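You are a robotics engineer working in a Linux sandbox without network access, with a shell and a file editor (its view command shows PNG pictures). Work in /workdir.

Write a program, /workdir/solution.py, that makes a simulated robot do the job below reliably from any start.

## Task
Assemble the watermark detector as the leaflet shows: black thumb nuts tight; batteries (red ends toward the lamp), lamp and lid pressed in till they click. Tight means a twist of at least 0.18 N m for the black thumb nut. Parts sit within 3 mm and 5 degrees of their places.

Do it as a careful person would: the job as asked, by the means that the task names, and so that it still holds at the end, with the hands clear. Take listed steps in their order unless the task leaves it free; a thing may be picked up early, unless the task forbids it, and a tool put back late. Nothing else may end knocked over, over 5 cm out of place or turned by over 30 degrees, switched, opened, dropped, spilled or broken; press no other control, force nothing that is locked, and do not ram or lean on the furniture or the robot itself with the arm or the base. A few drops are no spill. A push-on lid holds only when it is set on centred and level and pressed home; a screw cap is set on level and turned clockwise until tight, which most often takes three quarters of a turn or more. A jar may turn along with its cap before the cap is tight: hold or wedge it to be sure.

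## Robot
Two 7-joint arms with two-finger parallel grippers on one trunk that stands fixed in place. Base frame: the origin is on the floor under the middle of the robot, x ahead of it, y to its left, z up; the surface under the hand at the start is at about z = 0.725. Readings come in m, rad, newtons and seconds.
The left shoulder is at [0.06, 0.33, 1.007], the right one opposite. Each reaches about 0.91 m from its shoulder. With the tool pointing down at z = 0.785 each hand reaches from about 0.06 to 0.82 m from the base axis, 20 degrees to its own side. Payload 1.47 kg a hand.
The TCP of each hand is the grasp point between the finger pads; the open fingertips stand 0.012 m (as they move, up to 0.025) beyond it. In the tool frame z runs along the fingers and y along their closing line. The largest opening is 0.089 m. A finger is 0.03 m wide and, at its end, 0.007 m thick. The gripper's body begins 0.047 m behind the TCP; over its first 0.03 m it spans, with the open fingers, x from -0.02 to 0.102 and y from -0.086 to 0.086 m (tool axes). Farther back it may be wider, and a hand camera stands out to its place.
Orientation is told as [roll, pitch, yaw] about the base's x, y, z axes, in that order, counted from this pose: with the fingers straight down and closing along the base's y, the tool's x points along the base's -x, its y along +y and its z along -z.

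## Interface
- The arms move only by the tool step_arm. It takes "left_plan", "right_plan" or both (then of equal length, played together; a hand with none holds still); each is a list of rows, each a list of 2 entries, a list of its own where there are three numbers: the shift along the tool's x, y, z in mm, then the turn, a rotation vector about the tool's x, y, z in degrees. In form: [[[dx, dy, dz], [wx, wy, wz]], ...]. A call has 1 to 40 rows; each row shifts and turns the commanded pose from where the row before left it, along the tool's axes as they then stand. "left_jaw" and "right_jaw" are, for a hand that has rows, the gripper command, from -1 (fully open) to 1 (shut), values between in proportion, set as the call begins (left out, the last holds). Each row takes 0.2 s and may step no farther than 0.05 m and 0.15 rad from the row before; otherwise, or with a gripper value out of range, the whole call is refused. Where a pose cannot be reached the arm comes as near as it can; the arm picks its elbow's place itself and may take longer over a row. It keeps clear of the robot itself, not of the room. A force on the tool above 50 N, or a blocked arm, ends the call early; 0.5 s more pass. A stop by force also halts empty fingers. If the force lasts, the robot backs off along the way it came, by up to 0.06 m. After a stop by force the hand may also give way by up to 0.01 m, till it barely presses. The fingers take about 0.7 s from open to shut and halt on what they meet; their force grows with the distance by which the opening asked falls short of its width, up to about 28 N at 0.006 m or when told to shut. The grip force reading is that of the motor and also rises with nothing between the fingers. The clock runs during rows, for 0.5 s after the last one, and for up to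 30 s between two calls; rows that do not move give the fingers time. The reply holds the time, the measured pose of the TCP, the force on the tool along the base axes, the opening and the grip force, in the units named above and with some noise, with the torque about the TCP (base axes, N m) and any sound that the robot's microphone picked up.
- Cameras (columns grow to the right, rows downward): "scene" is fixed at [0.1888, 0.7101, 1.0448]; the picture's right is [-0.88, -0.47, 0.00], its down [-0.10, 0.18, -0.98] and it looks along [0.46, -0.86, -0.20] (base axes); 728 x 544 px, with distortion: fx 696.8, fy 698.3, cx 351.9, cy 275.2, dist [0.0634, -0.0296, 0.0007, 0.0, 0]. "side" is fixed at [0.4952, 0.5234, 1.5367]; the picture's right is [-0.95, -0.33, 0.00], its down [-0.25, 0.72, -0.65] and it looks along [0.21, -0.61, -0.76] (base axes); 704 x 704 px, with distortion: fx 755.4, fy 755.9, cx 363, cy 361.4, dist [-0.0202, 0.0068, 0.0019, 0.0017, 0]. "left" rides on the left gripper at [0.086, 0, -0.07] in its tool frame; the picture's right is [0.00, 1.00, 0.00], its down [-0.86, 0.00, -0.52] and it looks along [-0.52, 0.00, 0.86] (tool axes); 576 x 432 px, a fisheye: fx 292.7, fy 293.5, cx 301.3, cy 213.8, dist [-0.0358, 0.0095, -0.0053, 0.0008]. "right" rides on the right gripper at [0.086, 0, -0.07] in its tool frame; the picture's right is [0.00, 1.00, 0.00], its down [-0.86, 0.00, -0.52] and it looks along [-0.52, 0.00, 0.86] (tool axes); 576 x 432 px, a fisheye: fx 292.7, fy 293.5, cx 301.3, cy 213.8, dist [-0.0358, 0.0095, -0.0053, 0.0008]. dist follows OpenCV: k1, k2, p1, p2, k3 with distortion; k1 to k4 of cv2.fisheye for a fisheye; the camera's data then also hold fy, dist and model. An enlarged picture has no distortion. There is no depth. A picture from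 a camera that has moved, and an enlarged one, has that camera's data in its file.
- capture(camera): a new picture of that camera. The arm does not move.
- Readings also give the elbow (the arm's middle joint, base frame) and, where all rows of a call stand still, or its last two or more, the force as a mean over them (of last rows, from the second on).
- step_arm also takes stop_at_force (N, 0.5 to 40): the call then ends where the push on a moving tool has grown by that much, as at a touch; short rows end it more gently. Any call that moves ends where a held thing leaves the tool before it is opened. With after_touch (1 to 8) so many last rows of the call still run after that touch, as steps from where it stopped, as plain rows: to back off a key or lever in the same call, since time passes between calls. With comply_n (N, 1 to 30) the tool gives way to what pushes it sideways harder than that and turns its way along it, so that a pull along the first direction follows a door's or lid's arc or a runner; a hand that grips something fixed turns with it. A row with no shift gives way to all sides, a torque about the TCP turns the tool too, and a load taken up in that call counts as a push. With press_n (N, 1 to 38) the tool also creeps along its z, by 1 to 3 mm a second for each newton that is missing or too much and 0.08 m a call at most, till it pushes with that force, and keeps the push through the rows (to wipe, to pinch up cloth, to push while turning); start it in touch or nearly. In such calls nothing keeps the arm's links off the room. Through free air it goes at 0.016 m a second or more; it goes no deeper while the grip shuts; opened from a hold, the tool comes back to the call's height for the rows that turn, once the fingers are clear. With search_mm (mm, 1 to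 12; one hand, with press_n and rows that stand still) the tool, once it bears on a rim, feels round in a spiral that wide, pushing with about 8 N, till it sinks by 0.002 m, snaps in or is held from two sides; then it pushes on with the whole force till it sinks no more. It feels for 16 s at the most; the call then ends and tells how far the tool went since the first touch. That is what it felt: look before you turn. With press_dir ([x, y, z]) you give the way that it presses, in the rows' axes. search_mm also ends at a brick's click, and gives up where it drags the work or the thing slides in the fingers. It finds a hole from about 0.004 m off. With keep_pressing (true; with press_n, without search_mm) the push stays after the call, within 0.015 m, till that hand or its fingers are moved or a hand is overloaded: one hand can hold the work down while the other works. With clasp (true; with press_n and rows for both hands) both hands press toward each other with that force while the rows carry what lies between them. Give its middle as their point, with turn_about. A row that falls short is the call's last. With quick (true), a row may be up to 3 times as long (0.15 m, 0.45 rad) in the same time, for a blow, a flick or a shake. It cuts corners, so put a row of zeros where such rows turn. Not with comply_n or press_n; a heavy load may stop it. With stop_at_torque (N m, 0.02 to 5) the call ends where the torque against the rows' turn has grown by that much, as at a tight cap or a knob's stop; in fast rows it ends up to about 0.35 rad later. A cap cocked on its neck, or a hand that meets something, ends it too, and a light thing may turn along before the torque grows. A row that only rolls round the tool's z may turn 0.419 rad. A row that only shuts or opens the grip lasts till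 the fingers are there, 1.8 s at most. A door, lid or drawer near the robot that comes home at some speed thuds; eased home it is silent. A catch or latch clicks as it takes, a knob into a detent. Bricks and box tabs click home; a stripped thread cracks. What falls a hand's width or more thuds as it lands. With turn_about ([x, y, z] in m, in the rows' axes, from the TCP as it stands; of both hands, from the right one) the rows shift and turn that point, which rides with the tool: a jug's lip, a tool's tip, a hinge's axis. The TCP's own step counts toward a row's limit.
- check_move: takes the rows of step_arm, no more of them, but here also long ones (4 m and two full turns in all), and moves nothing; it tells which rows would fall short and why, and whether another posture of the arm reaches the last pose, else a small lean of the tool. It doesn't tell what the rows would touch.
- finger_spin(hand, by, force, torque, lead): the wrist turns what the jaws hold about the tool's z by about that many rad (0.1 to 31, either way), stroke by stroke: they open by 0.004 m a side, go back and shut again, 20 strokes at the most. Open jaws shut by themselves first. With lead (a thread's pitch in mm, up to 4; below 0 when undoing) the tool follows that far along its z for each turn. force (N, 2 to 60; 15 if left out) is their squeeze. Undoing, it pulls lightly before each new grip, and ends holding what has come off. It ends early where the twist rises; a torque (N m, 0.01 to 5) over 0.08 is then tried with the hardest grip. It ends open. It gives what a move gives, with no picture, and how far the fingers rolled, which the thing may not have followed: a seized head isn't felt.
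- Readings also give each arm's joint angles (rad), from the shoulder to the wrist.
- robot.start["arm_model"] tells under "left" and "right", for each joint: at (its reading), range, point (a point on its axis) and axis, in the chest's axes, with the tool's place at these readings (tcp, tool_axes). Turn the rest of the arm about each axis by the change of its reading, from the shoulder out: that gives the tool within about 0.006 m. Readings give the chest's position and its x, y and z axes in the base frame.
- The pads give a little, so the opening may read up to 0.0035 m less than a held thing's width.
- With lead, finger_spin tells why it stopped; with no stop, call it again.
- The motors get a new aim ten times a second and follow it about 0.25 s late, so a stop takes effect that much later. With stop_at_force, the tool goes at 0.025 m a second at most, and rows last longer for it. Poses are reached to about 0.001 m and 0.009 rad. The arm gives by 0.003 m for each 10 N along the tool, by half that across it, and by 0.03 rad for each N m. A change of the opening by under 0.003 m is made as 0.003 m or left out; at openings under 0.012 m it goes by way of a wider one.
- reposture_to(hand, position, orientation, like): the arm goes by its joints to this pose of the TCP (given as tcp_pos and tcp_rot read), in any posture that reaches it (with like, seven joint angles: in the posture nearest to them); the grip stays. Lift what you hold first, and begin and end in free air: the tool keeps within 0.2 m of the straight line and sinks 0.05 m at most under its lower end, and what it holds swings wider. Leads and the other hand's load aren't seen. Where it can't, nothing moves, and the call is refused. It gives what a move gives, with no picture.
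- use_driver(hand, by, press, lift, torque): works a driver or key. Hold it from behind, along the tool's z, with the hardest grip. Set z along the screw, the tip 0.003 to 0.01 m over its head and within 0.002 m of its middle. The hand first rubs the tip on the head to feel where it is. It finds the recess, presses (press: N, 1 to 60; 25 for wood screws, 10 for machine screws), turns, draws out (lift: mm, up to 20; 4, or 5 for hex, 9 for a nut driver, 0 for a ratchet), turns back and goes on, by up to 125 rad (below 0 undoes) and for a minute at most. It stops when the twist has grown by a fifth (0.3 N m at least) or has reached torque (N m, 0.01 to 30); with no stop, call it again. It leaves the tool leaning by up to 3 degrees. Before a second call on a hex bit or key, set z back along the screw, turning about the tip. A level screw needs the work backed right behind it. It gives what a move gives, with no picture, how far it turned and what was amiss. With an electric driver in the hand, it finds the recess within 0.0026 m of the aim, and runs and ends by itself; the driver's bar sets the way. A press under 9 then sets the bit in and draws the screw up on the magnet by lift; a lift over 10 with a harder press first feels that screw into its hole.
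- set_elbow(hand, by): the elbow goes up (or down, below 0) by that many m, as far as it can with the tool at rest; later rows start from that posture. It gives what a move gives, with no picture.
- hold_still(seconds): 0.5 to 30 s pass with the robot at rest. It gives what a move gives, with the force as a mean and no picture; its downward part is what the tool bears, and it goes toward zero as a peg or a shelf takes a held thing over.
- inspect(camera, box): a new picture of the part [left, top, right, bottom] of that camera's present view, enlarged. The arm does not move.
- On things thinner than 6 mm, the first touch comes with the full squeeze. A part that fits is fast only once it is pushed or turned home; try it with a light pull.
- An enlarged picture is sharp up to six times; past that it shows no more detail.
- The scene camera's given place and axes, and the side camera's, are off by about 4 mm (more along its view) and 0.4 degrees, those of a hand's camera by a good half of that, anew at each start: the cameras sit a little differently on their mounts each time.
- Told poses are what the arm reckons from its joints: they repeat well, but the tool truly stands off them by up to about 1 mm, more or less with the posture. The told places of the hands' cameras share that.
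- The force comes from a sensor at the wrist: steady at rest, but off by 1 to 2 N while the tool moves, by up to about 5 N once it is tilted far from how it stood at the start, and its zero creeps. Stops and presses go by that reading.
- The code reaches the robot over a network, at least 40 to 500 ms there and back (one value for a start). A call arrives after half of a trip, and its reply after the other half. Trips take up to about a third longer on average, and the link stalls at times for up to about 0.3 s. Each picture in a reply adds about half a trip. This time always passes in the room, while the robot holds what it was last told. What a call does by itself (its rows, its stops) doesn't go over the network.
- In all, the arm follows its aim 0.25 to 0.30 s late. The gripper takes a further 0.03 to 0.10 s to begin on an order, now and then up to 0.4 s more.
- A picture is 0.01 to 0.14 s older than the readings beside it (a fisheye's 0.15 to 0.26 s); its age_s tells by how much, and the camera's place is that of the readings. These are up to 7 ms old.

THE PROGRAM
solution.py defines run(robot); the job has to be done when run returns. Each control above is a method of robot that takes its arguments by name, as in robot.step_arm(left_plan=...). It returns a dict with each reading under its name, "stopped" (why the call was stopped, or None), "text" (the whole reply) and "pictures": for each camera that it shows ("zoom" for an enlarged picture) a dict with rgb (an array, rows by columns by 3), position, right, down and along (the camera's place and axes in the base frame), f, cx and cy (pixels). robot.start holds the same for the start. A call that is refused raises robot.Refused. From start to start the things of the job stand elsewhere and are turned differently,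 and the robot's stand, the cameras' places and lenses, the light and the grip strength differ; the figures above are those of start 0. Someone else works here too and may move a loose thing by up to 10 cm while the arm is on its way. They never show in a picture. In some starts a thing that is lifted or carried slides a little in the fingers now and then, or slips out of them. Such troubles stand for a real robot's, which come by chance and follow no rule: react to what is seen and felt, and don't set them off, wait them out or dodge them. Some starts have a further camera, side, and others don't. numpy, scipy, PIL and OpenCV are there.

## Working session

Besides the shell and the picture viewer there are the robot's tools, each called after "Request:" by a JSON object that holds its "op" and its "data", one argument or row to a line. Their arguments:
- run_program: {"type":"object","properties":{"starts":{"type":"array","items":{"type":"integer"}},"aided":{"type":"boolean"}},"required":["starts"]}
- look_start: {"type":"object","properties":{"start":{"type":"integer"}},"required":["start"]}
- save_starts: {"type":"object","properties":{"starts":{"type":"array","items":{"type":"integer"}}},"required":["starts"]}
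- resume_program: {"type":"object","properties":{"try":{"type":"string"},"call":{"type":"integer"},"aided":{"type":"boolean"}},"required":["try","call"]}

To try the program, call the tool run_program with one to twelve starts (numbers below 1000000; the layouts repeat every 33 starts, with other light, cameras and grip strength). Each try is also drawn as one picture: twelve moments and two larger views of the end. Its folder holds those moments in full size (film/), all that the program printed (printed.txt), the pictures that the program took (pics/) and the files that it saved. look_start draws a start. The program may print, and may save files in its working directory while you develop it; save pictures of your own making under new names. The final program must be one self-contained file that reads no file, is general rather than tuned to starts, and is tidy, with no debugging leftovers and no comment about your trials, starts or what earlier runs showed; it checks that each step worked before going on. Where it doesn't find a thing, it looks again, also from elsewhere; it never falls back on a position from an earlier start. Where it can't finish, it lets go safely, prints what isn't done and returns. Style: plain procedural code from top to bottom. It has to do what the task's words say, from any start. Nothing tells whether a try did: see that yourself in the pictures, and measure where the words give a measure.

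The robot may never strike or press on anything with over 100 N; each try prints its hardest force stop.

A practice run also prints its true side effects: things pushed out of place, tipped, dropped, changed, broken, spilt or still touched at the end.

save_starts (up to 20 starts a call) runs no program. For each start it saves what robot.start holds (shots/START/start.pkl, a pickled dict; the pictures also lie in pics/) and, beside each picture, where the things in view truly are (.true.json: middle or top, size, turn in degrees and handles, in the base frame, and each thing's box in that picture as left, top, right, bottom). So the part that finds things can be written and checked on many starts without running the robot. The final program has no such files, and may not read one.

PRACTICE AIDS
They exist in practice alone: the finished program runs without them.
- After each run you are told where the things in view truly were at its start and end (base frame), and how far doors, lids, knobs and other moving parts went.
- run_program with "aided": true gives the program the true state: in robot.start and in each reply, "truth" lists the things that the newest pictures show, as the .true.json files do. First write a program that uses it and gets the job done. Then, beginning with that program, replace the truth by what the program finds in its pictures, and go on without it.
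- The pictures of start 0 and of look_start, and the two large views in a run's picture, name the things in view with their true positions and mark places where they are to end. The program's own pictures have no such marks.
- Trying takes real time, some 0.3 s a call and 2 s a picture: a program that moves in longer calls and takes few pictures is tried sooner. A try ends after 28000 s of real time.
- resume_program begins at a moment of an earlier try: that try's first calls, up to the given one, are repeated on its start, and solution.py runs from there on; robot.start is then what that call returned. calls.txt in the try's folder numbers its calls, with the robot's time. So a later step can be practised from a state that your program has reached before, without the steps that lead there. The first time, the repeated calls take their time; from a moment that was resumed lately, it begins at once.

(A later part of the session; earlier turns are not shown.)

```bash
cd /workdir && cat src/c_vision.py
```

```text
# ---------------------------------------------------------------- seeing

def camera_of(picture):
    T = pose(picture["position"])
    T[:3, :3] = Rotation.from_matrix(np.stack([picture[k] for k in ("right", "down", "along")], 1)).as_matrix()
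    return T


def make_view(picture, tool, gap, mount, usual_tint=None):
    """A picture with its corrected camera pose, its colours counted from the table's, and the fingers in it."""
    told = camera_of(picture)
    rgb = picture["rgb"].astype(np.float32)
    level = np.log(cv2.GaussianBlur(rgb, (0, 0), 0.9) + 8)
    tint = np.stack([level[..., 0] - level[..., 1], level[..., 2] - level[..., 1], level[..., 1]], -1)
    few = tint[::4, ::4].reshape(-1, 3)
    table = np.array([-0.15, -0.14, 4.8], np.float32) if usual_tint is None else usual_tint.copy()
    for leeway in (0.16, 0.08, 0.05) if usual_tint is None else (0.06,):
        green = few[(norm(few[:, :2] - table[:2], axis=1) < leeway) & (few[:, 2] > 3.6)]
        if len(green) > 0.08 * len(few):
            table = np.median(green, 0)
    return SimpleNamespace(lens=picture, told=told, camera=told @ mount, rgb=rgb, tint=tint - table, table=table,
                           tool=tool, hand=(gripper(gap), tool))


def pixels(view, points):
    lens = view.lens
    p = apply(inv(view.camera), points)
    x, y, z = p[..., 0], p[..., 1], p[..., 2]
    if lens.get("model") == "fisheye":
        r = np.maximum(np.hypot(x, y), 1e-9)
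        t, k = np.minimum(np.arctan2(r, z), 1.5), lens["dist"]
        scale = np.where(t < 1.0, t * (1 + k[0] * t ** 2 + k[1] * t ** 4 + k[2] * t ** 6 + k[3] * t ** 8), 9) / r
    else:
        scale = 1 / np.maximum(z, 1e-3)
    return np.stack([lens["f"] * x * scale + lens["cx"], lens.get("fy", lens["f"]) * y * scale + lens["cy"]], -1)


def in_picture(view, uv, margin=4):
    height, width = view.rgb.shape[:2]
    return (uv.min(-1) > margin) & (uv[..., 0] < width - margin) & (uv[..., 1] < height - margin)


def sample(image, uv):
    flat = uv.astype(np.float32).reshape(len(uv), -1, 2)
    values = cv2.remap(image, flat[..., 0], flat[..., 1], cv2.INTER_LINEAR, borderMode=cv2.BORDER_REPLICATE)
    return values.reshape(uv.shape[:-1] + image.shape[2:])


def likeness(tint, colour):
    c = COLOUR_TABLE[colour]
    hue = ((tint[..., 0] - c[..., 0]) ** 2 + (tint[..., 1] - c[..., 1]) ** 2) / c[..., 3] ** 2
    return np.exp(-0.5 * (hue + ((tint[..., 2] - c[..., 2]) / c[..., 4]) ** 2))


def cast(bodies, eye, targets):
    """What the rays from eye to the targets meet first: distance, running number of the solid, and colour."""
    rays = unit(targets - eye)
    depth, owner = np.full(len(rays), np.inf), np.full(len(rays), -1)
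    colours = []
    for solids, T in bodies:
        start, d = apply(inv(T), eye), rays @ T[:3, :3]
        d[np.abs(d) < 1e-9] = 1e-9
        for s in solids:
            o = start - s.centre
            t1, t2 = (-s.half - o) / d, (s.half - o) / d
            near, far = np.minimum(t1, t2).max(1), np.maximum(t1, t2).min(1)
            if s.axis is not None:
                k = [(s.axis + 1) % 3, (s.axis + 2) % 3]
                a, b = (d[:, k] ** 2).sum(1), d[:, k] @ o[k]
                square = b * b - a * (o[k] @ o[k] - s.half[k[0]] ** 2)
                root = np.sqrt(np.maximum(square, 0))
                near = np.maximum(near, (-b - root) / a)
                far = np.where(square > 0, np.minimum(far, (-b + root) / a), -1)
            hit = (near < far) & (near > 0) & (near < depth)
            depth[hit], owner[hit] = near[hit], len(colours)
            colours.append(s.colour)
    return depth, owner, np.array(colours + [COLOUR_INDEX["table"]])[owner]


def outline(thing, T, view, others, most=10000):
    """The thing's edge points that this view should show, with the colours on either side of them."""
    K = thing.edges[::1 + len(thing.edges) // most]
    eye = view.camera[:3, 3]
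    place, bevel, side, own = apply(T, K[:, :3]), K[:, 12:13], K[:, 13], K[:, 14]
    along, first, second = (K[:, i:i + 3] @ T[:3, :3].T for i in (3, 6, 9))
    to_eye = unit(eye - place)
    a, b = (first * to_eye).sum(1), (second * to_eye).sum(1)
    out = unit(np.cross(along, to_eye))
    out *= np.where(side != 0, side, np.sign((out * (first + second)).sum(1)))[:, None]
    rim = (a * b < 0) | (side != 0)
    crease = (a > 0.2) & (b > 0.2) & thing.creases & (own == 0)
    place = place + bevel * np.where(rim[:, None], out, (first + second) / np.sqrt(2))
    step = 0.4 * MM + 0.42 * bevel * (side == 0)[:, None]
    keep = (rim | crease) & (np.abs((along * to_eye).sum(1)) < 0.93) & in_picture(view, pixels(view, place), 8)
    place, along, out, own, step, crease = (x[keep] for x in (place, along, out, own, step, crease))
    n = len(place)
    depth, owner, colour = cast([(thing.solids, T)] + others, eye, np.r_[place - 0.3 * MM * out, place + step * out])
    open_side = depth[n:] > norm(place - eye, axis=1) - 6 * MM
    keep = (owner[:n] == own) & open_side & ((colour[:n] != colour[n:]) | crease)
    return SimpleNamespace(place=place[keep], along=along[keep], out=out[keep], inner=colour[:n][keep],
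                           outer=colour[n:][keep], count=int(keep.sum()))


def find_edges(view, seen, reach):
    """Looks across each expected edge for the real one: pixel, direction in px^-1 m, offset, whether it was found."""
    uv = pixels(view, seen.place)
    along = pixels(view, seen.place + seen.along * MM) - uv
    across = unit(along)[:, ::-1] * [-1, 1]
    scale = ((pixels(view, seen.place + seen.out * MM) - uv) * across).sum(1) / MM
    across, scale = across * np.sign(scale)[:, None], np.maximum(np.abs(scale), 100)
    pixel = 1 / np.median(scale)
    blur, reach = max(0.16 * MM, 0.8 * pixel), max(reach, 2 * pixel)
    step = blur / 1.6
    count = int(reach / step) + 5
    offsets = np.arange(-count, count + 1) * step
    spread = np.linspace(-1, 1, 5) * max(1, 1.5 * pixel / MM)
    grid = (uv[:, None, None] + (across * scale[:, None])[:, None, None] * offsets[None, :, None, None]
            + along[:, None, None] * spread[None, None, :, None])
    profile = sample(view.rgb, grid).mean(2)
    slope = gaussian_filter1d(profile, 1.6, axis=1, order=1) * 5 / (profile.mean(1, keepdims=True) + 12)
    change = np.stack([2 * (slope[..., 0] - slope[..., 1]), 2 * (slope[..., 2] - slope[..., 1]), slope.mean(-1)], -1)
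    inner, outer = COLOUR_TABLE[seen.inner], COLOUR_TABLE[seen.outer]
    expected = (outer[:, :3] - inner[:, :3]) * [2, 2, 1]
    sure = (norm(expected, axis=1) > 0.6) & (np.maximum(inner[:, 4], outer[:, 4]) < 1)
    strength = norm(change, axis=2)
    strength[sure[:, None] & ((change * expected[:, None]).sum(2) < 0)] = 0
    merit = np.sqrt(strength) * np.exp(-0.5 * (offsets / reach) ** 2)
    merit[(strength < np.roll(strength, 1, 1)) | (strength < np.roll(strength, -1, 1))] = 0
    merit[:, :4] = merit[:, -4:] = 0
    rows, k = np.arange(len(uv)), np.clip(merit.argmax(1), 1, 2 * count - 1)
    before, peak, after = strength[rows, k - 1], strength[rows, k], strength[rows, k + 1]
    offset = offsets[k] + step * np.clip(0.5 * (before - after) / np.minimum(before - 2 * peak + after, -1e-6), -1, 1)
    found = (merit[rows, k] > 0) & (peak > np.clip(0.15 * norm(expected, axis=1), 0.06, 0.2))
    return uv + across * (scale * offset)[:, None], across / scale[:, None], offset, found, pixel


def fit(thing, guess, view, others, leeway, reaches=(3, 1.6, 0.9, 0.6), axes=np.eye(3)):
    """Draws the model onto the picture's edges. leeway is how far it may go from the guess, along and about
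    the axes, in mm and degrees. Gives the pose and the share of its edges that the picture bears out."""
    stiffness = np.diag(1 / (np.array(leeway) * np.repeat([MM, DEG], 3)) ** 2)
    frame = np.eye(4)
    frame[:3, :3], frame[:3, 3] = axes, guess[:3, 3]
    local = inv(frame) @ guess
    x, share = np.zeros(6), 0.0
    for reach in reaches:
        T = frame @ twist(x) @ local
        seen = outline(thing, T, view, others + [view.hand])
        if seen.count < 10:
            return guess, 0.0
        target, across, _, found, pixel = find_edges(view, seen, reach * MM)
        points = apply(inv(T), seen.place)
        misses = [((pixels(view, apply(frame @ twist(x + dx) @ local, points)) - target) * across).sum(1)
                  for dx in np.r_[np.zeros((1, 6)), np.eye(6) * 1e-4]]
        miss, slope = misses[0], (np.array(misses[1:]) - misses[0]).T / 1e-4
        dx = np.zeros(6)
        for width in (1, 0.5, 0.3, 0.2, 0.2):
            scatter = max(width * reach * MM, 0.4 * pixel)
            weight = found / (1 + ((miss + slope @ dx) / scatter) ** 2) ** 2 / max(0.3 * MM, 0.7 * pixel) ** 2
            dx = -np.linalg.solve(slope.T @ (slope * weight[:, None]) + stiffness,
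                                  slope.T @ (weight * miss) + stiffness @ x)
        x = x + dx
        share = np.mean(found & (np.abs(miss + slope @ dx) < max(0.35 * MM, 0.8 * pixel)))
    return frame @ twist(x) @ local, share


def colour_match(thing, T, view, others):
    """How well the picture's colours agree with the thing standing there, from 0 to 1."""
    eye, radius = view.camera[:3, 3], norm(thing.half)
    grid = np.stack(np.meshgrid(*[np.linspace(-radius, radius, 44)] * 2), -1).reshape(-1, 2)
    points = T[:3, 3] + grid @ view.camera[:3, :2].T
    _, owner, colour = cast([(thing.solids, T)] + others + [view.hand], eye, points)
    uv = pixels(view, points)
    mine = (owner >= 0) & (owner < len(thing.solids)) & in_picture(view, uv) & (colour != COLOUR_INDEX["open"])
    if mine.sum() < 8:
        return 0.0
    match = np.minimum(3 * likeness(sample(view.tint, uv[mine]), colour[mine]), 1)
    score = np.mean(match) * np.mean([match[colour[mine] == c].mean() for c in set(colour[mine])]) ** 0.5
    if thing.marks:
        spots = pixels(view, apply(T, np.array([place for place, _ in thing.marks]) * MM))
        hue = sample(view.tint, spots)[:, :2]
        wanted = COLOUR_TABLE[[COLOUR_INDEX[colour] for _, colour in thing.marks], :2]
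        score *= 0.8 + 0.2 * np.tanh(4 * ((hue - hue.mean(0)) * (wanted - wanted.mean(0))).mean())
    return score


def top_view(view, z, low, high, step):
    """The picture laid onto the level plane at z: colours, and where it shows that plane at all."""
    x, y = np.meshgrid(np.arange(low[0], high[0], step), np.arange(low[1], high[1], step), indexing="ij")
    points = np.stack([x, y, np.full_like(x, z)], -1)
    uv = pixels(view, points)
    coarse = points[::3, ::3]
    hidden = cast([view.hand], view.camera[:3, 3], coarse.reshape(-1, 3))[1].reshape(coarse.shape[:2]) >= 0
    hidden = np.kron(maximum_filter(hidden, 3), np.ones((3, 3), bool))[:x.shape[0], :x.shape[1]]
    return sample(view.tint, uv), in_picture(view, uv) & ~hidden


def blobs(thing, view, low, high, most):
    """The likeliest places for the thing: patches of its size and colour with the table round them."""
    step = 2.5 * MM
    tint, shown = top_view(view, TABLE + 15 * MM, low, high, step)
    table = likeness(tint, COLOUR_INDEX["table"]) * shown
    tint = tint - cv2.blur(tint * table[..., None], (51, 51)) / (cv2.blur(table, (51, 51))[..., None] + 0.02)
    like = np.max([likeness(tint, COLOUR_INDEX[colour]) for colour in thing.cues], 0) * shown
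    size = int(1.7 * np.sqrt(np.sort(thing.half)[1:].prod()) / step) | 1
    span = int(2 * thing.half.max() / step) | 1
    inner, outer = (span + 4, span + 4), (span + 20, span + 20)
    ring = [(cv2.boxFilter(x, -1, outer, normalize=False) - cv2.boxFilter(x, -1, inner, normalize=False))
            / (np.prod(outer) - np.prod(inner)) for x in (like, table)]
    score = (cv2.blur(like, (size, size)) - ring[0]) * (0.15 + ring[1]) ** 2
    peaks = np.argwhere((score == maximum_filter(score, size + 2)) & (score > max(0.02, 0.2 * score.max())))
    peaks = peaks[np.argsort(-score[tuple(peaks.T)])[:most]]
    return np.array(low) + peaks * step


def scan(thing, resting, xy, view, radius):
    """Tries the resting pose at all headings and places round xy; gives the best few."""
    size = norm(thing.half)
    step = max(MM, size / 55)
    z = resting[2, 3] + 0.5 * half_height(thing, resting)
    slack, margin = int(radius / step), int(1.5 * size / step) + 4
    low = np.array(xy) - (slack + margin) * step
    tint, shown = top_view(view, z, low, low + (2 * (slack + margin) + 0.5) * step, step)
    smooth = cv2.GaussianBlur(tint * np.float32([2, 2, 0.8]), (0, 0), 0.9)
    gx, gy = np.gradient(smooth, axis=0), np.gradient(smooth, axis=1)
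    edges = np.array([norm(gx * np.cos(a) + gy * np.sin(a), axis=2) for a in np.arange(8) * np.pi / 8])
    edges = np.maximum(edges - 0.7 * np.roll(edges, 4, 0), 0)
    faint = 0.01 + 0.05 * norm(COLOUR_TABLE[thing.solids[0].colour, :3] * [2, 2, 0.8])
    edges = (edges / (edges + faint) * shown).astype(np.float32)
    likes = {s.colour: np.float32(0.5) * likeness(tint, s.colour) * shown for s in thing.solids}
    eye, width = view.camera[:3, 3], 2 * slack + 1
    period = max(thing.period, DEG) if resting[2, 2] > 0.99 else 2 * np.pi
    tries = []
    for yaw in np.arange(0, period - 1e-6, min(2.5 * step / size, 7.5 * DEG)):
        T = pose((xy[0], xy[1], 0), yaw) @ resting
        seen = outline(thing, T, view, [], most=700)
        if seen.count < 8:
            continue
        edge, beside, inside = ((eye + (p - eye) * ((z - eye[2]) / (p[:, 2:] - eye[2])))[:, :2] for p in (
            seen.place, seen.place + seen.along * MM, seen.place - seen.out * 1.5 * MM))
        ways = np.round(np.arctan2(*(beside - edge).T[::-1]) / (np.pi / 8) + 4).astype(int) % 8
        edge, inside = (np.clip(np.round((p - low) / step).astype(int) - slack, 0, 2 * margin) for p in (edge, inside))
        score = np.zeros((width, width), np.float32)
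        for way, (i, j), (k, m), colour in zip(ways, edge, inside, seen.inner):
            score += edges[way, i:i + width, j:j + width]
            score += likes[colour][k:k + width, m:m + width]
        best = np.unravel_index(score.argmax(), score.shape)
        tries.append((score.max() / seen.count, yaw, shifted(T, np.r_[(np.array(best) - slack) * step, 0])))
    chosen = []
    for score, yaw, T in sorted(tries, key=lambda t: -t[0]):
        apart = all(abs(wrap((yaw - other) * 2 * np.pi / period)) * period / (2 * np.pi) > 0.5 for other, _ in chosen)
        if apart and len(chosen) < 2 and score > 0.85 * max(t[0] for t in tries):
            chosen.append((yaw, T))
    return [T for _, T in chosen]


def judge(thing, guess, view, leeway=(10, 10, 3, 0.3, 0.3, 10), others=(), reaches=(3, 1.6, 0.9, 0.6)):
    """Fits a thing that lies loose; gives its pose and a score from 0 to 1."""
    others = list(others)
    if thing is FILTER and guess[2, 2] > 0.9 and guess[2, 3] < TABLE + 36 * MM:
        others.append((FILTER_HOLDER, guess))
    T, share = fit(thing, guess, view, others, leeway, reaches)
    whole = outline(thing, T, view, others + [view.hand]).count / (1 + outline(
        thing, T, SimpleNamespace(**{**vars(view), "camera": facing(view.camera, T[:3, 3])}), others).count)
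    return T, share * colour_match(thing, T, view, others) * min(1.0, 0.3 + whole)


def facing(camera, point):
    """The camera turned on the spot so as to look at the point."""
    T = camera.copy()
    T[:3, :3] = Rotation.align_vectors([point - camera[:3, 3]], [camera[:3, 2]])[0].as_matrix() @ camera[:3, :3]
    return T
```

```bash
cd /workdir && cat src/d_motion.py
```

```text
# ---------------------------------------------------------------- moving

world = SimpleNamespace()
FINGERS_DOWN = np.diag([-1.0, 1.0, -1.0, 1.0])
SHOULDER = {"left": np.array([0.06, 0.33, 1.007]), "right": np.array([0.06, -0.33, 1.007])}
UPPER_ARM, FOREARM, WRIST_OFFSET, WRIST_TO_TCP = 0.2977, 0.3512, 0.076, 0.247
WIDE_OPEN = 0.089
TRAVEL = TABLE + 0.15
STILL = [[0.0, 0.0, 0.0], [0.0, 0.0, 0.0]]
MAP_LOW, MAP_HIGH, MAP_STEP = np.array([0.25, -0.8]), np.array([1.1, 0.65]), 5 * MM
LEAFLET_TOP, LEAFLET_LEAN = TABLE + 0.28, 0.36
HULL = np.array([(x, y * s, z) for s in (-1, 1) for x, y, z in (
    (-15, 55, 20), (15, 55, 20), (0, 20, 25), (0, 90, -50), (-27, 52, -47), (27, 52, -47), (112, 22, -62),
    (112, 22, -104), (70, 22, -62), (-56, 20, -80), (-48, 52, -140), (48, 52, -140))]) * MM


def tool(hand):
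    roll, pitch, yaw = world.reading[hand + "_tcp_rot"]
    return pose(world.reading[hand + "_tcp_pos"], yaw, pitch, roll) @ FINGERS_DOWN


def opening(hand):
    return world.reading[hand + "_finger_gap"]


def last_joint(hand):
    """The wrist's roll, counted the way that tightens a nut."""
    return world.reading[hand + "_joint angles"][6] * (1 if hand == "right" else -1)


def wrist(hand, position, z):
    """With the elbow up: the arm's stretch as a share of its length, the tool's x where the last joint is in the
    middle of its range, and the cosine between forearm and tool."""
    flange = position - WRIST_TO_TCP * z - SHOULDER[hand]
    forearm = unit(flange)
    for _ in range(3):
        ahead = unit(forearm - dot(forearm, z) * z)
        line = flange - WRIST_OFFSET * ahead
        length = norm(line, axis=-1, keepdims=True)
        bend = 0.22 + np.arccos(np.clip((length ** 2 + FOREARM ** 2 - UPPER_ARM ** 2) / (2 * length * FOREARM), -1, 1))
        forearm = unit(line) * np.cos(bend) - unit(UP - dot(UP, unit(line)) * unit(line)) * np.sin(bend)
    return length[..., 0] / (UPPER_ARM + FOREARM), ahead, dot(forearm, z)[..., 0]


def roll_of(hand, T):
    ahead = wrist(hand, T[..., :3, 3], T[..., :3, 2])[1]
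    return np.arctan2(-dot(ahead, T[..., :3, 1]), dot(ahead, T[..., :3, 0]))[..., 0]


def rolled(hand, position, z, roll):
    """The tool pose at this place, pointing along z, with the last joint rolled so far."""
    ahead = wrist(hand, np.array(position), z)[1]
    x = ahead * np.cos(roll) + np.cross(z, ahead) * np.sin(roll)
    T = np.eye(4)
    T[:3] = np.stack([x, np.cross(z, x), z, position], 1)
    return T


def leaflet_room(tools):
    """How far the hand stays in front of the leaflets at these tool poses."""
    points = HULL @ tools[..., :3, :3].swapaxes(-1, -2) + tools[..., None, :3, 3]
    column = np.clip(((points[..., 1] - MAP_LOW[1]) / MAP_STEP).astype(int), 0, len(world.leaflets) - 1)
    room = world.leaflets[column] + LEAFLET_LEAN * (points[..., 2] - TABLE) - points[..., 0]
    return np.maximum(room, points[..., 2] - LEAFLET_TOP).min(-1)


def crowding(room, least):
    return np.where(room > least, np.exp(-np.maximum(room - least, 0) / (1.5 * least)), np.inf)


def strain(hand, T):
    """What it costs the arm to hold these tool poses: 0 at ease, infinite out of reach."""
    stretch, ahead, in_line = wrist(hand, T[..., :3, 3], T[..., :3, 2])
    roll = np.arccos(np.clip(dot(ahead, T[..., :3, 0])[..., 0], -1, 1))
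    out = T[..., :3, 3] - WRIST_TO_TCP * T[..., :3, 2] - SHOULDER[hand]
    across = np.arctan2(-out[..., 1] * np.sign(SHOULDER[hand][1]), out[..., 0])
    cost = np.maximum(stretch - 0.93, 0) * 25 + np.maximum(roll - 2.4, 0) * 3 + np.maximum(across - 0.6, 0) * 3
    return np.where((stretch < 0.985) & (roll < 2.85) & (in_line < 0.93) & (across < 0.9), cost, np.inf)


def straight(start, end, step, turn=0.1):
    """Poses at even steps from start to end."""
    by = untwist(inv(start) @ end)
    count = int(max(norm(by[:3]) / step, norm(by[3:]) / turn)) + 1
    return [start @ twist(by * (i + 1) / count) for i in range(count)]


def swing(hand, start, end, step):
    """Poses from start to end that turn the way round which the last joint allows."""
    first, last = last_joint(hand) + wrap(roll_of(hand, start) - last_joint(hand)), roll_of(hand, end)
    tilt = norm(end[:3, 2] - start[:3, 2])
    count = int(max(norm(end[:3, 3] - start[:3, 3]) / step, abs(last - first) / 0.12, tilt / 0.08)) + 1
    path = []
    for share in np.arange(1, count + 1) / count:
        between = start + (end - start) * share
        T = rolled(hand, between[:3, 3], unit(between[:3, 2]), first + (last - first) * share)
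        path += straight(path[-1] if path else start, T, 0.048, 0.145)
    return path


def play(hand, path, gap=None, settle=0, **options):
    """Runs the hand along the poses; gap is the opening asked of the fingers. Tells whether it was stopped."""
    poses = [world.aim[hand]] + list(path)
    steps = [untwist(inv(a) @ b) for a, b in zip(poses, poses[1:])]
    rows = [[(s[:3] / MM).tolist(), (s[3:] / DEG).tolist()] for s in steps] + [STILL] * settle
    if gap is not None:
        options[hand + "_jaw"] = float(np.clip(1 - 2 * gap / WIDE_OPEN, -1, 1))
    for first in range(0, len(rows), 40):
        try:
            world.reading = world.robot.step_arm(**{hand + "_plan": rows[first:first + 40]}, **options)
        except world.robot.Refused as refusal:
            raise Trouble(f"a move was refused ({refusal})")
        world.heard += [line for line in world.reading["text"].splitlines() if line.startswith("heard")]
        if world.reading["stopped"]:
            world.aim[hand] = tool(hand)
            return True
    world.aim[hand] = poses[-1]
    return False


def move(hand, target, step=0.03, **options):
    return play(hand, straight(world.aim[hand], target, step), **options)


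def glide(hand, path, gap=None):
    """Runs through free air, where nothing should stop the hand, and comes to rest."""
    if play(hand, path, gap, settle=2):
        raise Trouble(f"the {hand} hand was stopped on its way ({world.reading['stopped']})")
    if norm(world.aim[hand][:3, 3] - tool(hand)[:3, 3]) > 2 * MM:
        world.aim[hand] = tool(hand)


def rise(hand, height, gap=None):
    glide(hand, straight(world.aim[hand], shifted(world.aim[hand], UP * height), 0.012), gap)


def route(hand, target, step=0.04):
    """Up, across and down to the target; drawn back toward the robot where a leaflet is in the way."""
    start = world.aim[hand]
    near = untwist(inv(start) @ target)
    if norm(near[:2]) < 0.015 and norm(near[3:]) < 0.2:
        return straight(start, target, step / 2)
    first, last = (at_height(T, max(T[2, 3], TRAVEL)) for T in (start, target))
    for back in (0, 0.06, 0.12, 0.2):
        a, b = (shifted(T, (-np.clip(T[0, 3] - 0.5, 0, back), 0, 0)) for T in (first, last))
        across = swing(hand, a, b, step)
        if leaflet_room(np.array(across)).min() > 15 * MM:
            break
    if back:
        across = straight(first, a, step) + across + straight(b, last, step)
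    return straight(start, first, step) + across + straight(last, target, step / 2)


def travel(hand, target, gap=None):
    for _ in range(2):
        glide(hand, route(hand, target), gap)
        off = untwist(inv(tool(hand)) @ target)
        if norm(off[:3]) < 4 * MM and norm(off[3:]) < 3 * DEG:
            return
        world.aim[hand] = tool(hand)
    raise Trouble(f"the {hand} hand did not get where it was sent")


def park(hand):
    place = np.array([0.36, 0.44 * np.sign(SHOULDER[hand][1]), TABLE + 0.27])
    if norm(world.aim[hand][:3, 3] - place) > 0.02:
        glide(hand, route(hand, rolled(hand, place, -UP, np.clip(last_joint(hand), -2, 2))))


def use(hand):
    park("right" if hand == "left" else "left")
    world.active = hand


def home_in(hand, target, within=0.3 * MM, tries=6):
    """The joints stick and slip by about a millimetre: nudges the aim till the measured pose is on target."""
    for _ in range(tries):
        now = tool(hand)
        shift = target[:3, 3] - now[:3, 3]
        turn = Rotation.from_matrix(target[:3, :3] @ now[:3, :3].T).as_rotvec()
        if norm(shift[:2]) < within and abs(shift[2]) < 0.7 * MM and norm(turn) < 0.4 * DEG:
            return
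        aim = shifted(world.aim[hand], shift * (1.0 if norm(shift) > 1.5 * MM else 0.7))
        aim[:3, :3] = Rotation.from_rotvec(0.8 * turn).as_matrix() @ aim[:3, :3]
        if move(hand, aim, 0.005, settle=1, stop_at_force=12):
            return


def lower(hand, by, force=5, step=0.002):
    """Goes straight down till it meets something; tells whether it did."""
    return move(hand, shifted(world.aim[hand], -UP * by), step, stop_at_force=force, settle=1)


def look(hand, point=None, radius=None):
    """A view from the hand's camera: all of it, or enlarged round the point."""
    if point is None:
        picture = world.robot.capture(camera=hand)["pictures"][hand]
    else:
        camera = tool(hand) @ world.camera_in_tool[hand] @ world.mount[hand]
        lens = world.lens[hand]
        height, width = lens["rgb"].shape[:2]
        middle = pixels(SimpleNamespace(lens=lens, camera=camera), point)
        half = int(np.clip(lens["f"] * np.arctan2(radius, norm(point - camera[:3, 3])), 48, 170))
        u, v = (int(np.clip(m, half, size - half)) for m, size in zip(middle, (width, height)))
        picture = world.robot.inspect(camera=hand, box=[u - half, v - half, u + half, v + half])["pictures"]["zoom"]
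    return make_view(picture, tool(hand), opening(hand), world.mount[hand], world.tint[hand])


def viewpoint(hand, point, distance, roll, tilt):
    """The tool pose, tilted away from the shoulder, from which the camera looks straight at the point."""
    z = unit((point - SHOULDER[hand]) * [1, 1, 0]) * np.sin(tilt) - UP * np.cos(tilt)
    T = rolled(hand, point - 0.1 * z, z, roll)
    return shifted(T, point - apply(T @ world.camera_in_tool[hand], UP * distance))


def viewpoints(hand, point, distance):
    """The poses from which the hand can look at the point, in the order of their roll."""
    for tilt in np.array([0, 12, 24]) * DEG:
        poses = np.array([viewpoint(hand, point, distance, roll, tilt) for roll in np.arange(-2.6, 2.61, 0.2)])
        poses = poses[(strain(hand, poses) < 1.2) & (leaflet_room(poses) > 0.02) & (poses[:, 2, 3] > TABLE + 0.11)]
        if len(poses) > 14:
            break
    return poses
```

```bash
cd /workdir && cat src/e_plan.py
```

```text
# ---------------------------------------------------------------- planning

# seat: the part's middle in the base's frame; rim: how far above its seat it may first touch something;
# rest: how far above its seat it stays until it is pressed or screwed home. All in millimetres.
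Step = namedtuple("Step", "thing seat rim rest clicks")
STEPS = [
    Step(STAMP, (POCKET, 0, PLATE + 4), 16, 0, False),
    Step(BLOCK, (POCKET, 0, PLATE + 18), 8, 0, False),
    Step(FRAME, (POCKET, 0, PLATE + 31), 16, 0, False),
    Step(NUT, (POCKET, -POST, PLATE + 40.5), 10, 6, False),
    Step(NUT, (POCKET, POST, PLATE + 40.5), 10, 6, False),
    Step(FILTER, (SLOT, 0, PLATE + 21), 16, 0, False),
    Step(LAMP, (SOCKET, 0, PLATE + 16), 6, 1.3, True),
    Step(BATTERY, (TRAY, -9.5, PLATE + 7), 9, 4.6, True),
    Step(BATTERY, (TRAY, 9.5, PLATE + 7), 9, 4.6, True),
    Step(LID, (TRAY, 0, PLATE + 9), 14, 2, True),
]
TILTS = np.array([0, 15, -15, 30, -30, 45, 60]) * DEG
PAD = np.array([(x, 0, -z) for x in np.linspace(-15, 15, 16) for z in range(38)]) * MM
CAMERA_AND_WRIST = [box((70, 112), (-22, 22), (-104, -62), "finger"), box((27, 90), (-9, 9), (-150, -85), "finger"),
                    box((-48, 48), (-52, 52), (-300, -130), "finger")]
# Where the fingers can take hold of the base: how far along it, the width there, and the height of their tips.
HANDLES = [(33, 54.8, PLATE + 5), (SOCKET, 36.8, PLATE + 1.8), (TRAY - 8, 40, PLATE + 1.8)]
DETOUR, SLIDE = 3.0, 2.0


def seat_of(step):
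    return pose(np.array(step.seat) * MM)


def built(count):
    """The solids of the base with its first parts in, in the base's frame."""
    return [(BASE.solids, np.eye(4))] + [(step.thing.solids, seat_of(step)) for step in STEPS[:count]]


def assembly(count):
    return [(solids, world.base @ T) for solids, T in built(count)]


def surroundings(part=None):
    """What stands on the table apart from the base, this part and its stand."""
    return [(other.thing.solids, other.pose) for other in world.loose if other is not part] + [
        stand for stand in world.stands if part is None or norm(stand[1][:2, 3] - part.pose[:2, 3]) > 15 * MM]


def clearance(tools, gaps, bodies):
    """The least distance between the hand, at each of these poses and openings, and the bodies."""
    room = np.full(len(tools), np.inf)
    near = [(s, T) for solids, T in bodies for s in solids if len(tools)
            and norm(tools[:, :2, 3] - apply(T, s.centre)[:2], axis=1).min() < 0.17 + norm(s.half)]
    if not near:
        return room
    centres = np.array([apply(T, s.centre) for s, T in near])
    frames, halves = np.array([T[:3, :3] for _, T in near]), np.array([s.half for s, _ in near])
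    gaps = np.broadcast_to(np.round(gaps, 4), room.shape)
    for gap in np.unique(gaps):
        hand = gripper(min(gap, WIDE_OPEN)) + CAMERA_AND_WRIST
        middle, half = np.array([s.centre for s in hand]).T, np.array([s.half for s in hand]).T
        chosen = np.flatnonzero(gaps == gap)
        for some in np.array_split(chosen, 1 + len(chosen) * len(centres) // 4000):
            R, p = tools[some, None, :3, :3], tools[some, None, :3, 3]
            theirs = frames.swapaxes(-1, -2) @ R
            mine = np.broadcast_to(np.eye(3), theirs.shape)
            crossed = np.cross(mine[..., None, :], theirs[..., None, :, :]).reshape(theirs.shape[:2] + (9, 3))
            axes = np.concatenate([mine, theirs, unit(crossed)], 2)
            apart = axes @ ((centres - p)[..., None, :] @ R).swapaxes(-1, -2) - axes @ middle
            extent = np.abs(axes @ theirs.swapaxes(-1, -2)) @ halves[..., None] + np.abs(axes) @ half
            room[some] = (np.abs(apart) - extent).max(2).min((1, 2))
    return room


def footprint(bodies):
    """The map's cells that lie under the bodies."""
    grid = np.zeros(world.bare.shape, np.uint8)
    for solids, T in bodies:
        for s in solids:
            corners = apply(T, s.centre + s.half * np.array(list(product((-1, 1), repeat=3))))[:, :2]
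            cells = np.round((corners - MAP_LOW) / MAP_STEP)[:, ::-1].astype(np.int32)
            cv2.fillConvexPoly(grid, cv2.convexHull(cells), 1)
    return grid > 0


def room_map(bodies):
    """For each cell of the map, the distance to the bodies, to anything unknown and to the table's edge."""
    in_front = MAP_LOW[0] + np.arange(len(world.bare))[:, None] * MAP_STEP < world.leaflets
    return distance_transform_edt((world.bare | world.covered) & in_front & ~footprint(bodies)) * MAP_STEP


def room_at(room, points):
    cells = np.clip(np.round((points[..., :2] - MAP_LOW) / MAP_STEP).astype(int), 0, np.array(room.shape) - 1)
    return room[cells[..., 0], cells[..., 1]]


def symmetries(thing):
    """The turns that leave the thing as it was."""
    if thing is NUT:
        return [pose(yaw=a) for a in np.arange(0, 360, 30) * DEG]
    if thing is BATTERY:
        return [pose(roll=a) for a in np.arange(-90, 91, 15) * DEG]
    return [pose(yaw=yaw, roll=roll) for yaw in ([0] if thing is LAMP else [0, np.pi])
            for roll in ([0, np.pi] if thing in (BLOCK, FRAME, FILTER) else [0])]


def grasps(thing, T):
    """Ways to grip the thing as it lies at T: tool poses in its own frame, the widths gripped, and costs."""
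    height = half_height(thing, T)
    axes = {LAMP.name: (1, 2), BATTERY.name: (0,)}.get(thing.name, range(3))
    lines = [(np.arctan2(T[1, k], T[0, k]) + turn, 2 * thing.half[k], k) for k in axes for turn in (0, np.pi)
             if abs(T[2, k]) < 0.3 and thing.half[k] < 35 * MM]
    if thing is NUT and abs(T[2, 2]) > 0.9:
        lines = [(heading(T) + turn, 2 * thing.half[0], 0) for turn in np.arange(0, 360, 30) * DEG]
    depths = [d * MM for d in (13, 10, 6.5, 3) if d * MM < T[2, 3] + height - TABLE - 0.9 * MM][:2]
    rows = []
    for (line, width, k), tilt, depth, aside in product(lines, TILTS, depths, (0, -6, 6) if thing is BATTERY else [0]):
        hand = pose(yaw=line - np.pi / 2, pitch=tilt) @ FINGERS_DOWN
        pad = apply(hand, PAD + UP * reach_of_tips(width))
        lift = height - depth - pad[:, 2].min()
        middle = pad[pad[:, 2] + lift < height].mean(0)
        hand[:3, 3] = T[:3, 3] + [-middle[0], -middle[1], lift] + aside * MM * unit(hand[:3, 0] * [1, 1, 0])
        wanted = 10 * MM if thing in (NUT, BATTERY) else depths[0]
        cost = (tilt / 0.6) ** 2 + abs(depth - wanted) * 60 + abs(aside) * 0.03 + (thing is FILTER and k > 0)
        rows.append((inv(T) @ hand, width, cost))
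    if not rows:
        raise Trouble(f"the {thing.name} lies so that the fingers cannot grip it")
    return SimpleNamespace(**dict(zip(("grip", "width", "cost"), map(np.array, zip(*rows)))))


def letting_go(width):
    return np.maximum(width + 6 * MM, 14 * MM)


def lean_cost(tools):
    """The fingers have to close level, and neither the camera nor the wrist may come down to the table."""
    tilt = np.arcsin(np.clip(tools[..., 2, 0], -1, 1))
    fine = (np.abs(tools[..., 2, 1]) < 0.1) & (tools[..., 2, 2] < 0) & (tilt > -33 * DEG) & (tilt < 63 * DEG)
    return np.where(fine, (tilt / 0.6) ** 2, np.inf)


def seatings(number, T):
    """The grasps of a part lying at T with which the fingers have room at its seat."""
    step = STEPS[number]
    key = (number, tuple(np.round(T[2, :3], 1)), round((T[2, 3] - TABLE) / MM))
    if key not in world.seatings:
        ways = grasps(step.thing, T)
        seats = seat_of(step) @ np.array(symmetries(step.thing))
        tools = seats[:, None] @ ways.grip
        lean = lean_cost(tools)
        i, j = np.nonzero(lean < (0.01 if step.thing is NUT else np.inf))
        raised = pose(UP * (step.rest + (step.thing is BATTERY) * 1.8) * MM) @ tools[i, j]
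        room = clearance(raised, letting_go(ways.width[j]), built(number))
        cost = ways.cost[j] + lean[i, j] + crowding(room, 0.8 * MM)
        i, j, cost = (x[np.isfinite(cost)] for x in (i, j, cost))
        world.seatings[key] = SimpleNamespace(grip=ways.grip[j], width=ways.width[j], seat=seats[i], cost=cost)
    return world.seatings[key]


def effort(tools):
    """For each hand, the cost of working at these tool poses and of coming down to them."""
    high = tools.copy()
    high[..., 2, 3] = TRAVEL
    crowded = crowding(leaflet_room(tools), 8 * MM)
    return np.array([(strain(hand, tools) + strain(hand, high)) / 2 + crowded for hand in HANDS])


def picking_costs(T, ways, bodies):
    grips, index = np.unique(np.round(ways.grip, 6), axis=0, return_inverse=True)
    widths = np.zeros(len(grips))
    widths[index.ravel()] = ways.width
    return (effort(T @ grips) + crowding(clearance(T @ grips, widths + 12 * MM, bodies), 2 * MM))[:, index.ravel()]


def seating_costs(number, ways, base):
    """A nut is turned all the way round, so the hand needs room at every roll."""
    tools = base @ ways.seat @ ways.grip
    cost = ways.cost + effort(tools)
    if STEPS[number].thing is NUT:
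        cost += crowding(leaflet_room(tools).min(-1, keepdims=True, initial=1), 8 * MM)
    return cost


def cheapest(costs, ways, **more):
    """The best of the ways by its costs for each hand; the hand that is at work already is slightly preferred."""
    costs = costs + np.array([[0.2 * (hand != world.active)] for hand in HANDS])
    if not np.isfinite(costs).any():
        return None
    h, k = np.unravel_index(costs.argmin(), costs.shape)
    return SimpleNamespace(**{**{name: values[k] for name, values in vars(ways).items()}, **more,
                              "hand": HANDS[h], "cost": costs[h, k]})


def direct_way(number, part, T):
    """How one hand can take the part from T to its seat; None if none can."""
    ways = seatings(number, T)
    if not len(ways.cost):
        return None
    costs = picking_costs(T, ways, surroundings(part) + assembly(number)) + seating_costs(number, ways, world.base)
    return cheapest(costs, ways, part=part, goal=None)


def free_spots(part):
    """Places on the table where the part can be set down, those near the base and with much room first."""
    room = room_map(surroundings(part) + world.stands + assembly(0))
    spots = MAP_LOW + np.argwhere(room > norm(part.thing.half[:2]) + 15 * MM) * MAP_STEP
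    middle = (world.base[:2, 3] + [0.45, 0]) / 2
    costs = norm(spots - middle, axis=1) - 2 * np.minimum(room_at(room, spots), 0.075)
    chosen = []
    for spot in spots[np.argsort(costs)[:3000]]:
        if len(chosen) < 10 and all(norm(spot - other) > 0.05 for other in chosen):
            chosen.append(spot)
    if not chosen:
        raise Trouble(f"there is no free place for the {part.thing.name}")
    return chosen


def on_table(thing, T):
    return at_height(T, TABLE + half_height(thing, T))


def detour(number, part):
    """How one hand can set the part down where a hand can take it on to its seat; None if there is no such way."""
    first = grasps(part.thing, part.pose)
    bodies = surroundings(part) + assembly(number)
    picking = first.cost + picking_costs(part.pose, first, bodies)
    resting = on_table(part.thing, shifted(part.pose, -part.pose[:3, 3]))
    goals = np.array([pose(np.r_[spot, 0], yaw) @ resting
                      for spot in free_spots(part) for yaw in np.arange(0, 360, 20) * DEG])
    onward = seatings(number, resting)
    seating = seating_costs(number, onward, world.base)
    rough = (picking[:, None] + effort(goals[:, None] @ first.grip)).min((0, 2))
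    rough += (seating[:, None] + effort(goals[:, None] @ onward.grip)).min((0, 2), initial=np.inf)
    rough += np.arange(len(goals)) * 0.002
    tips = (resting @ first.grip)[:, 2] @ np.array([[x, 0, 0.025, 1] for x in (-0.015, 0.015)]).T
    picking += np.where(tips.min(1) > TABLE - 2 * MM, 0, np.inf)
    ways = []
    for goal in goals[[k for k in np.argsort(rough)[:8] if np.isfinite(rough[k])]]:
        way = cheapest(picking + picking_costs(goal, first, bodies), first, part=part, goal=goal)
        rest = way and direct_way(number, part, goal)
        if rest:
            way.cost += rest.cost + DETOUR
            ways.append(way)
    return min(ways, key=lambda way: way.cost, default=None)


def choose(number):
    """The best way to go on with this step."""
    parts = [part for part in world.loose if part.thing is STEPS[number].thing]
    ways = [way for way in (direct_way(number, part, part.pose) for part in parts) if way]
    if min((way.cost for way in ways), default=np.inf) > DETOUR + 1:
        ways += [way for way in (detour(number, part) for part in parts) if way]
    return min(ways, key=lambda way: way.cost, default=None)


def outlook(number, bases):
    """What the steps from this one on would cost with the base at each of these places."""
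    total, parts = np.zeros(len(bases)), list(world.loose)
    for n, step in list(enumerate(STEPS))[number:]:
        k = next((k for k, part in enumerate(parts) if part.thing is step.thing), None)
        part = None if k is None else parts.pop(k)
        T = part.pose if part else RESTINGS[step.thing.name][0]
        ways, possible = seatings(n, T), np.isfinite(total)
        if not len(ways.cost):
            continue
        picking = np.minimum(picking_costs(T, ways, surroundings(part)), DETOUR * (1 + (step.thing is FILTER)))
        total[possible] += (seating_costs(n, ways, bases[possible, None]) + picking[:, None]).min((0, 2))
    return total


def between(start, end, share):
    return pose(start[:3, 3] + (end[:3, 3] - start[:3, 3]) * share,
                heading(start) + wrap(heading(end) - heading(start)) * share)


def handles(number):
    """The grasps of the base, in its own frame, with room for the fingers."""
    rows = []
    for (along, width, low), side, tilt in product(HANDLES, (0, np.pi), TILTS[:5]):
        hand = pose(yaw=side, pitch=tilt) @ FINGERS_DOWN
        pad = apply(hand, PAD + UP * reach_of_tips(width * MM))
        lowest = pad[pad[:, 2] < pad[:, 2].min() + 5 * MM]
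        hand[:3, 3] = along * MM - lowest[:, 0].mean(), 0, low * MM - lowest[:, 2].min()
        rows.append((hand, width * MM, (tilt / 0.6) ** 2 + 0.5 * (low < PLATE + 3)))
    grip, width, cost = map(np.array, zip(*rows))
    cost += np.where(clearance(grip, width + 10 * MM, built(number)) > 0.5 * MM, 0, np.inf)
    return SimpleNamespace(grip=grip, width=width, cost=cost)


def better_place(number):
    """How to slide the base to where the remaining steps go better; None if it is best left where it is."""
    present = outlook(number, world.base[None])[0]
    if present < 2 * SLIDE + 0.5 * (len(STEPS) - number):
        return None
    offsets = np.array(list(product(np.arange(-0.16, 0.01, 0.02), np.arange(-0.12, 0.13, 0.02),
                                    np.arange(-90, 91, 15) * DEG)))
    goals = np.array([pose(world.base[:3, 3] + [x, y, 0], heading(world.base) + turn) for x, y, turn in offsets])
    paths = np.array([[between(world.base, goal, share) for share in np.linspace(0, 1, 13)] for goal in goals])
    rim = BASE.edges[(BASE.edges[:, 14] == 0) & (BASE.edges[:, 2] < 3 * MM)][::4, :3] * [1.02, 1.04, 0]
    room = room_at(room_map(surroundings()), rim @ paths[..., :3, :3].swapaxes(-1, -2) + paths[..., None, :3, 3]).min(2)
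    clear = room.min(1) >= min(15 * MM, room[0, 0])
    goals, paths, offsets, room = (x[clear] for x in (goals, paths, offsets, room))
    ways = handles(number)
    tools = paths[:, ::2, None] @ ways.grip
    sliding = ways.cost + effort(tools).max(2)
    sliding[np.array([np.abs(np.diff(roll_of(hand, tools), axis=1)).max(1) > 2 for hand in HANDS])] = np.inf
    costs = SLIDE + 15 * norm(offsets[:, :2], axis=1) + np.abs(offsets[:, 2]) + 0.5 * sliding.min((0, 2))
    costs += 40 * np.maximum(0.04 - room[:, -1], 0)
    some = np.flatnonzero(np.isfinite(costs))
    totals = np.full(len(goals), np.inf)
    totals[some] = costs[some] + outlook(number, goals[some])
    for k in np.argsort(totals)[:10]:
        crowded = clearance(tools[k].reshape(-1, 4, 4), np.tile(ways.width, 7) + 10 * MM, surroundings())
        way = cheapest(sliding[:, k] + crowding(crowded.reshape(7, -1).min(0), 4 * MM), ways, goal=goals[k])
        if way and totals[k] < present:
            return way
    return None
```

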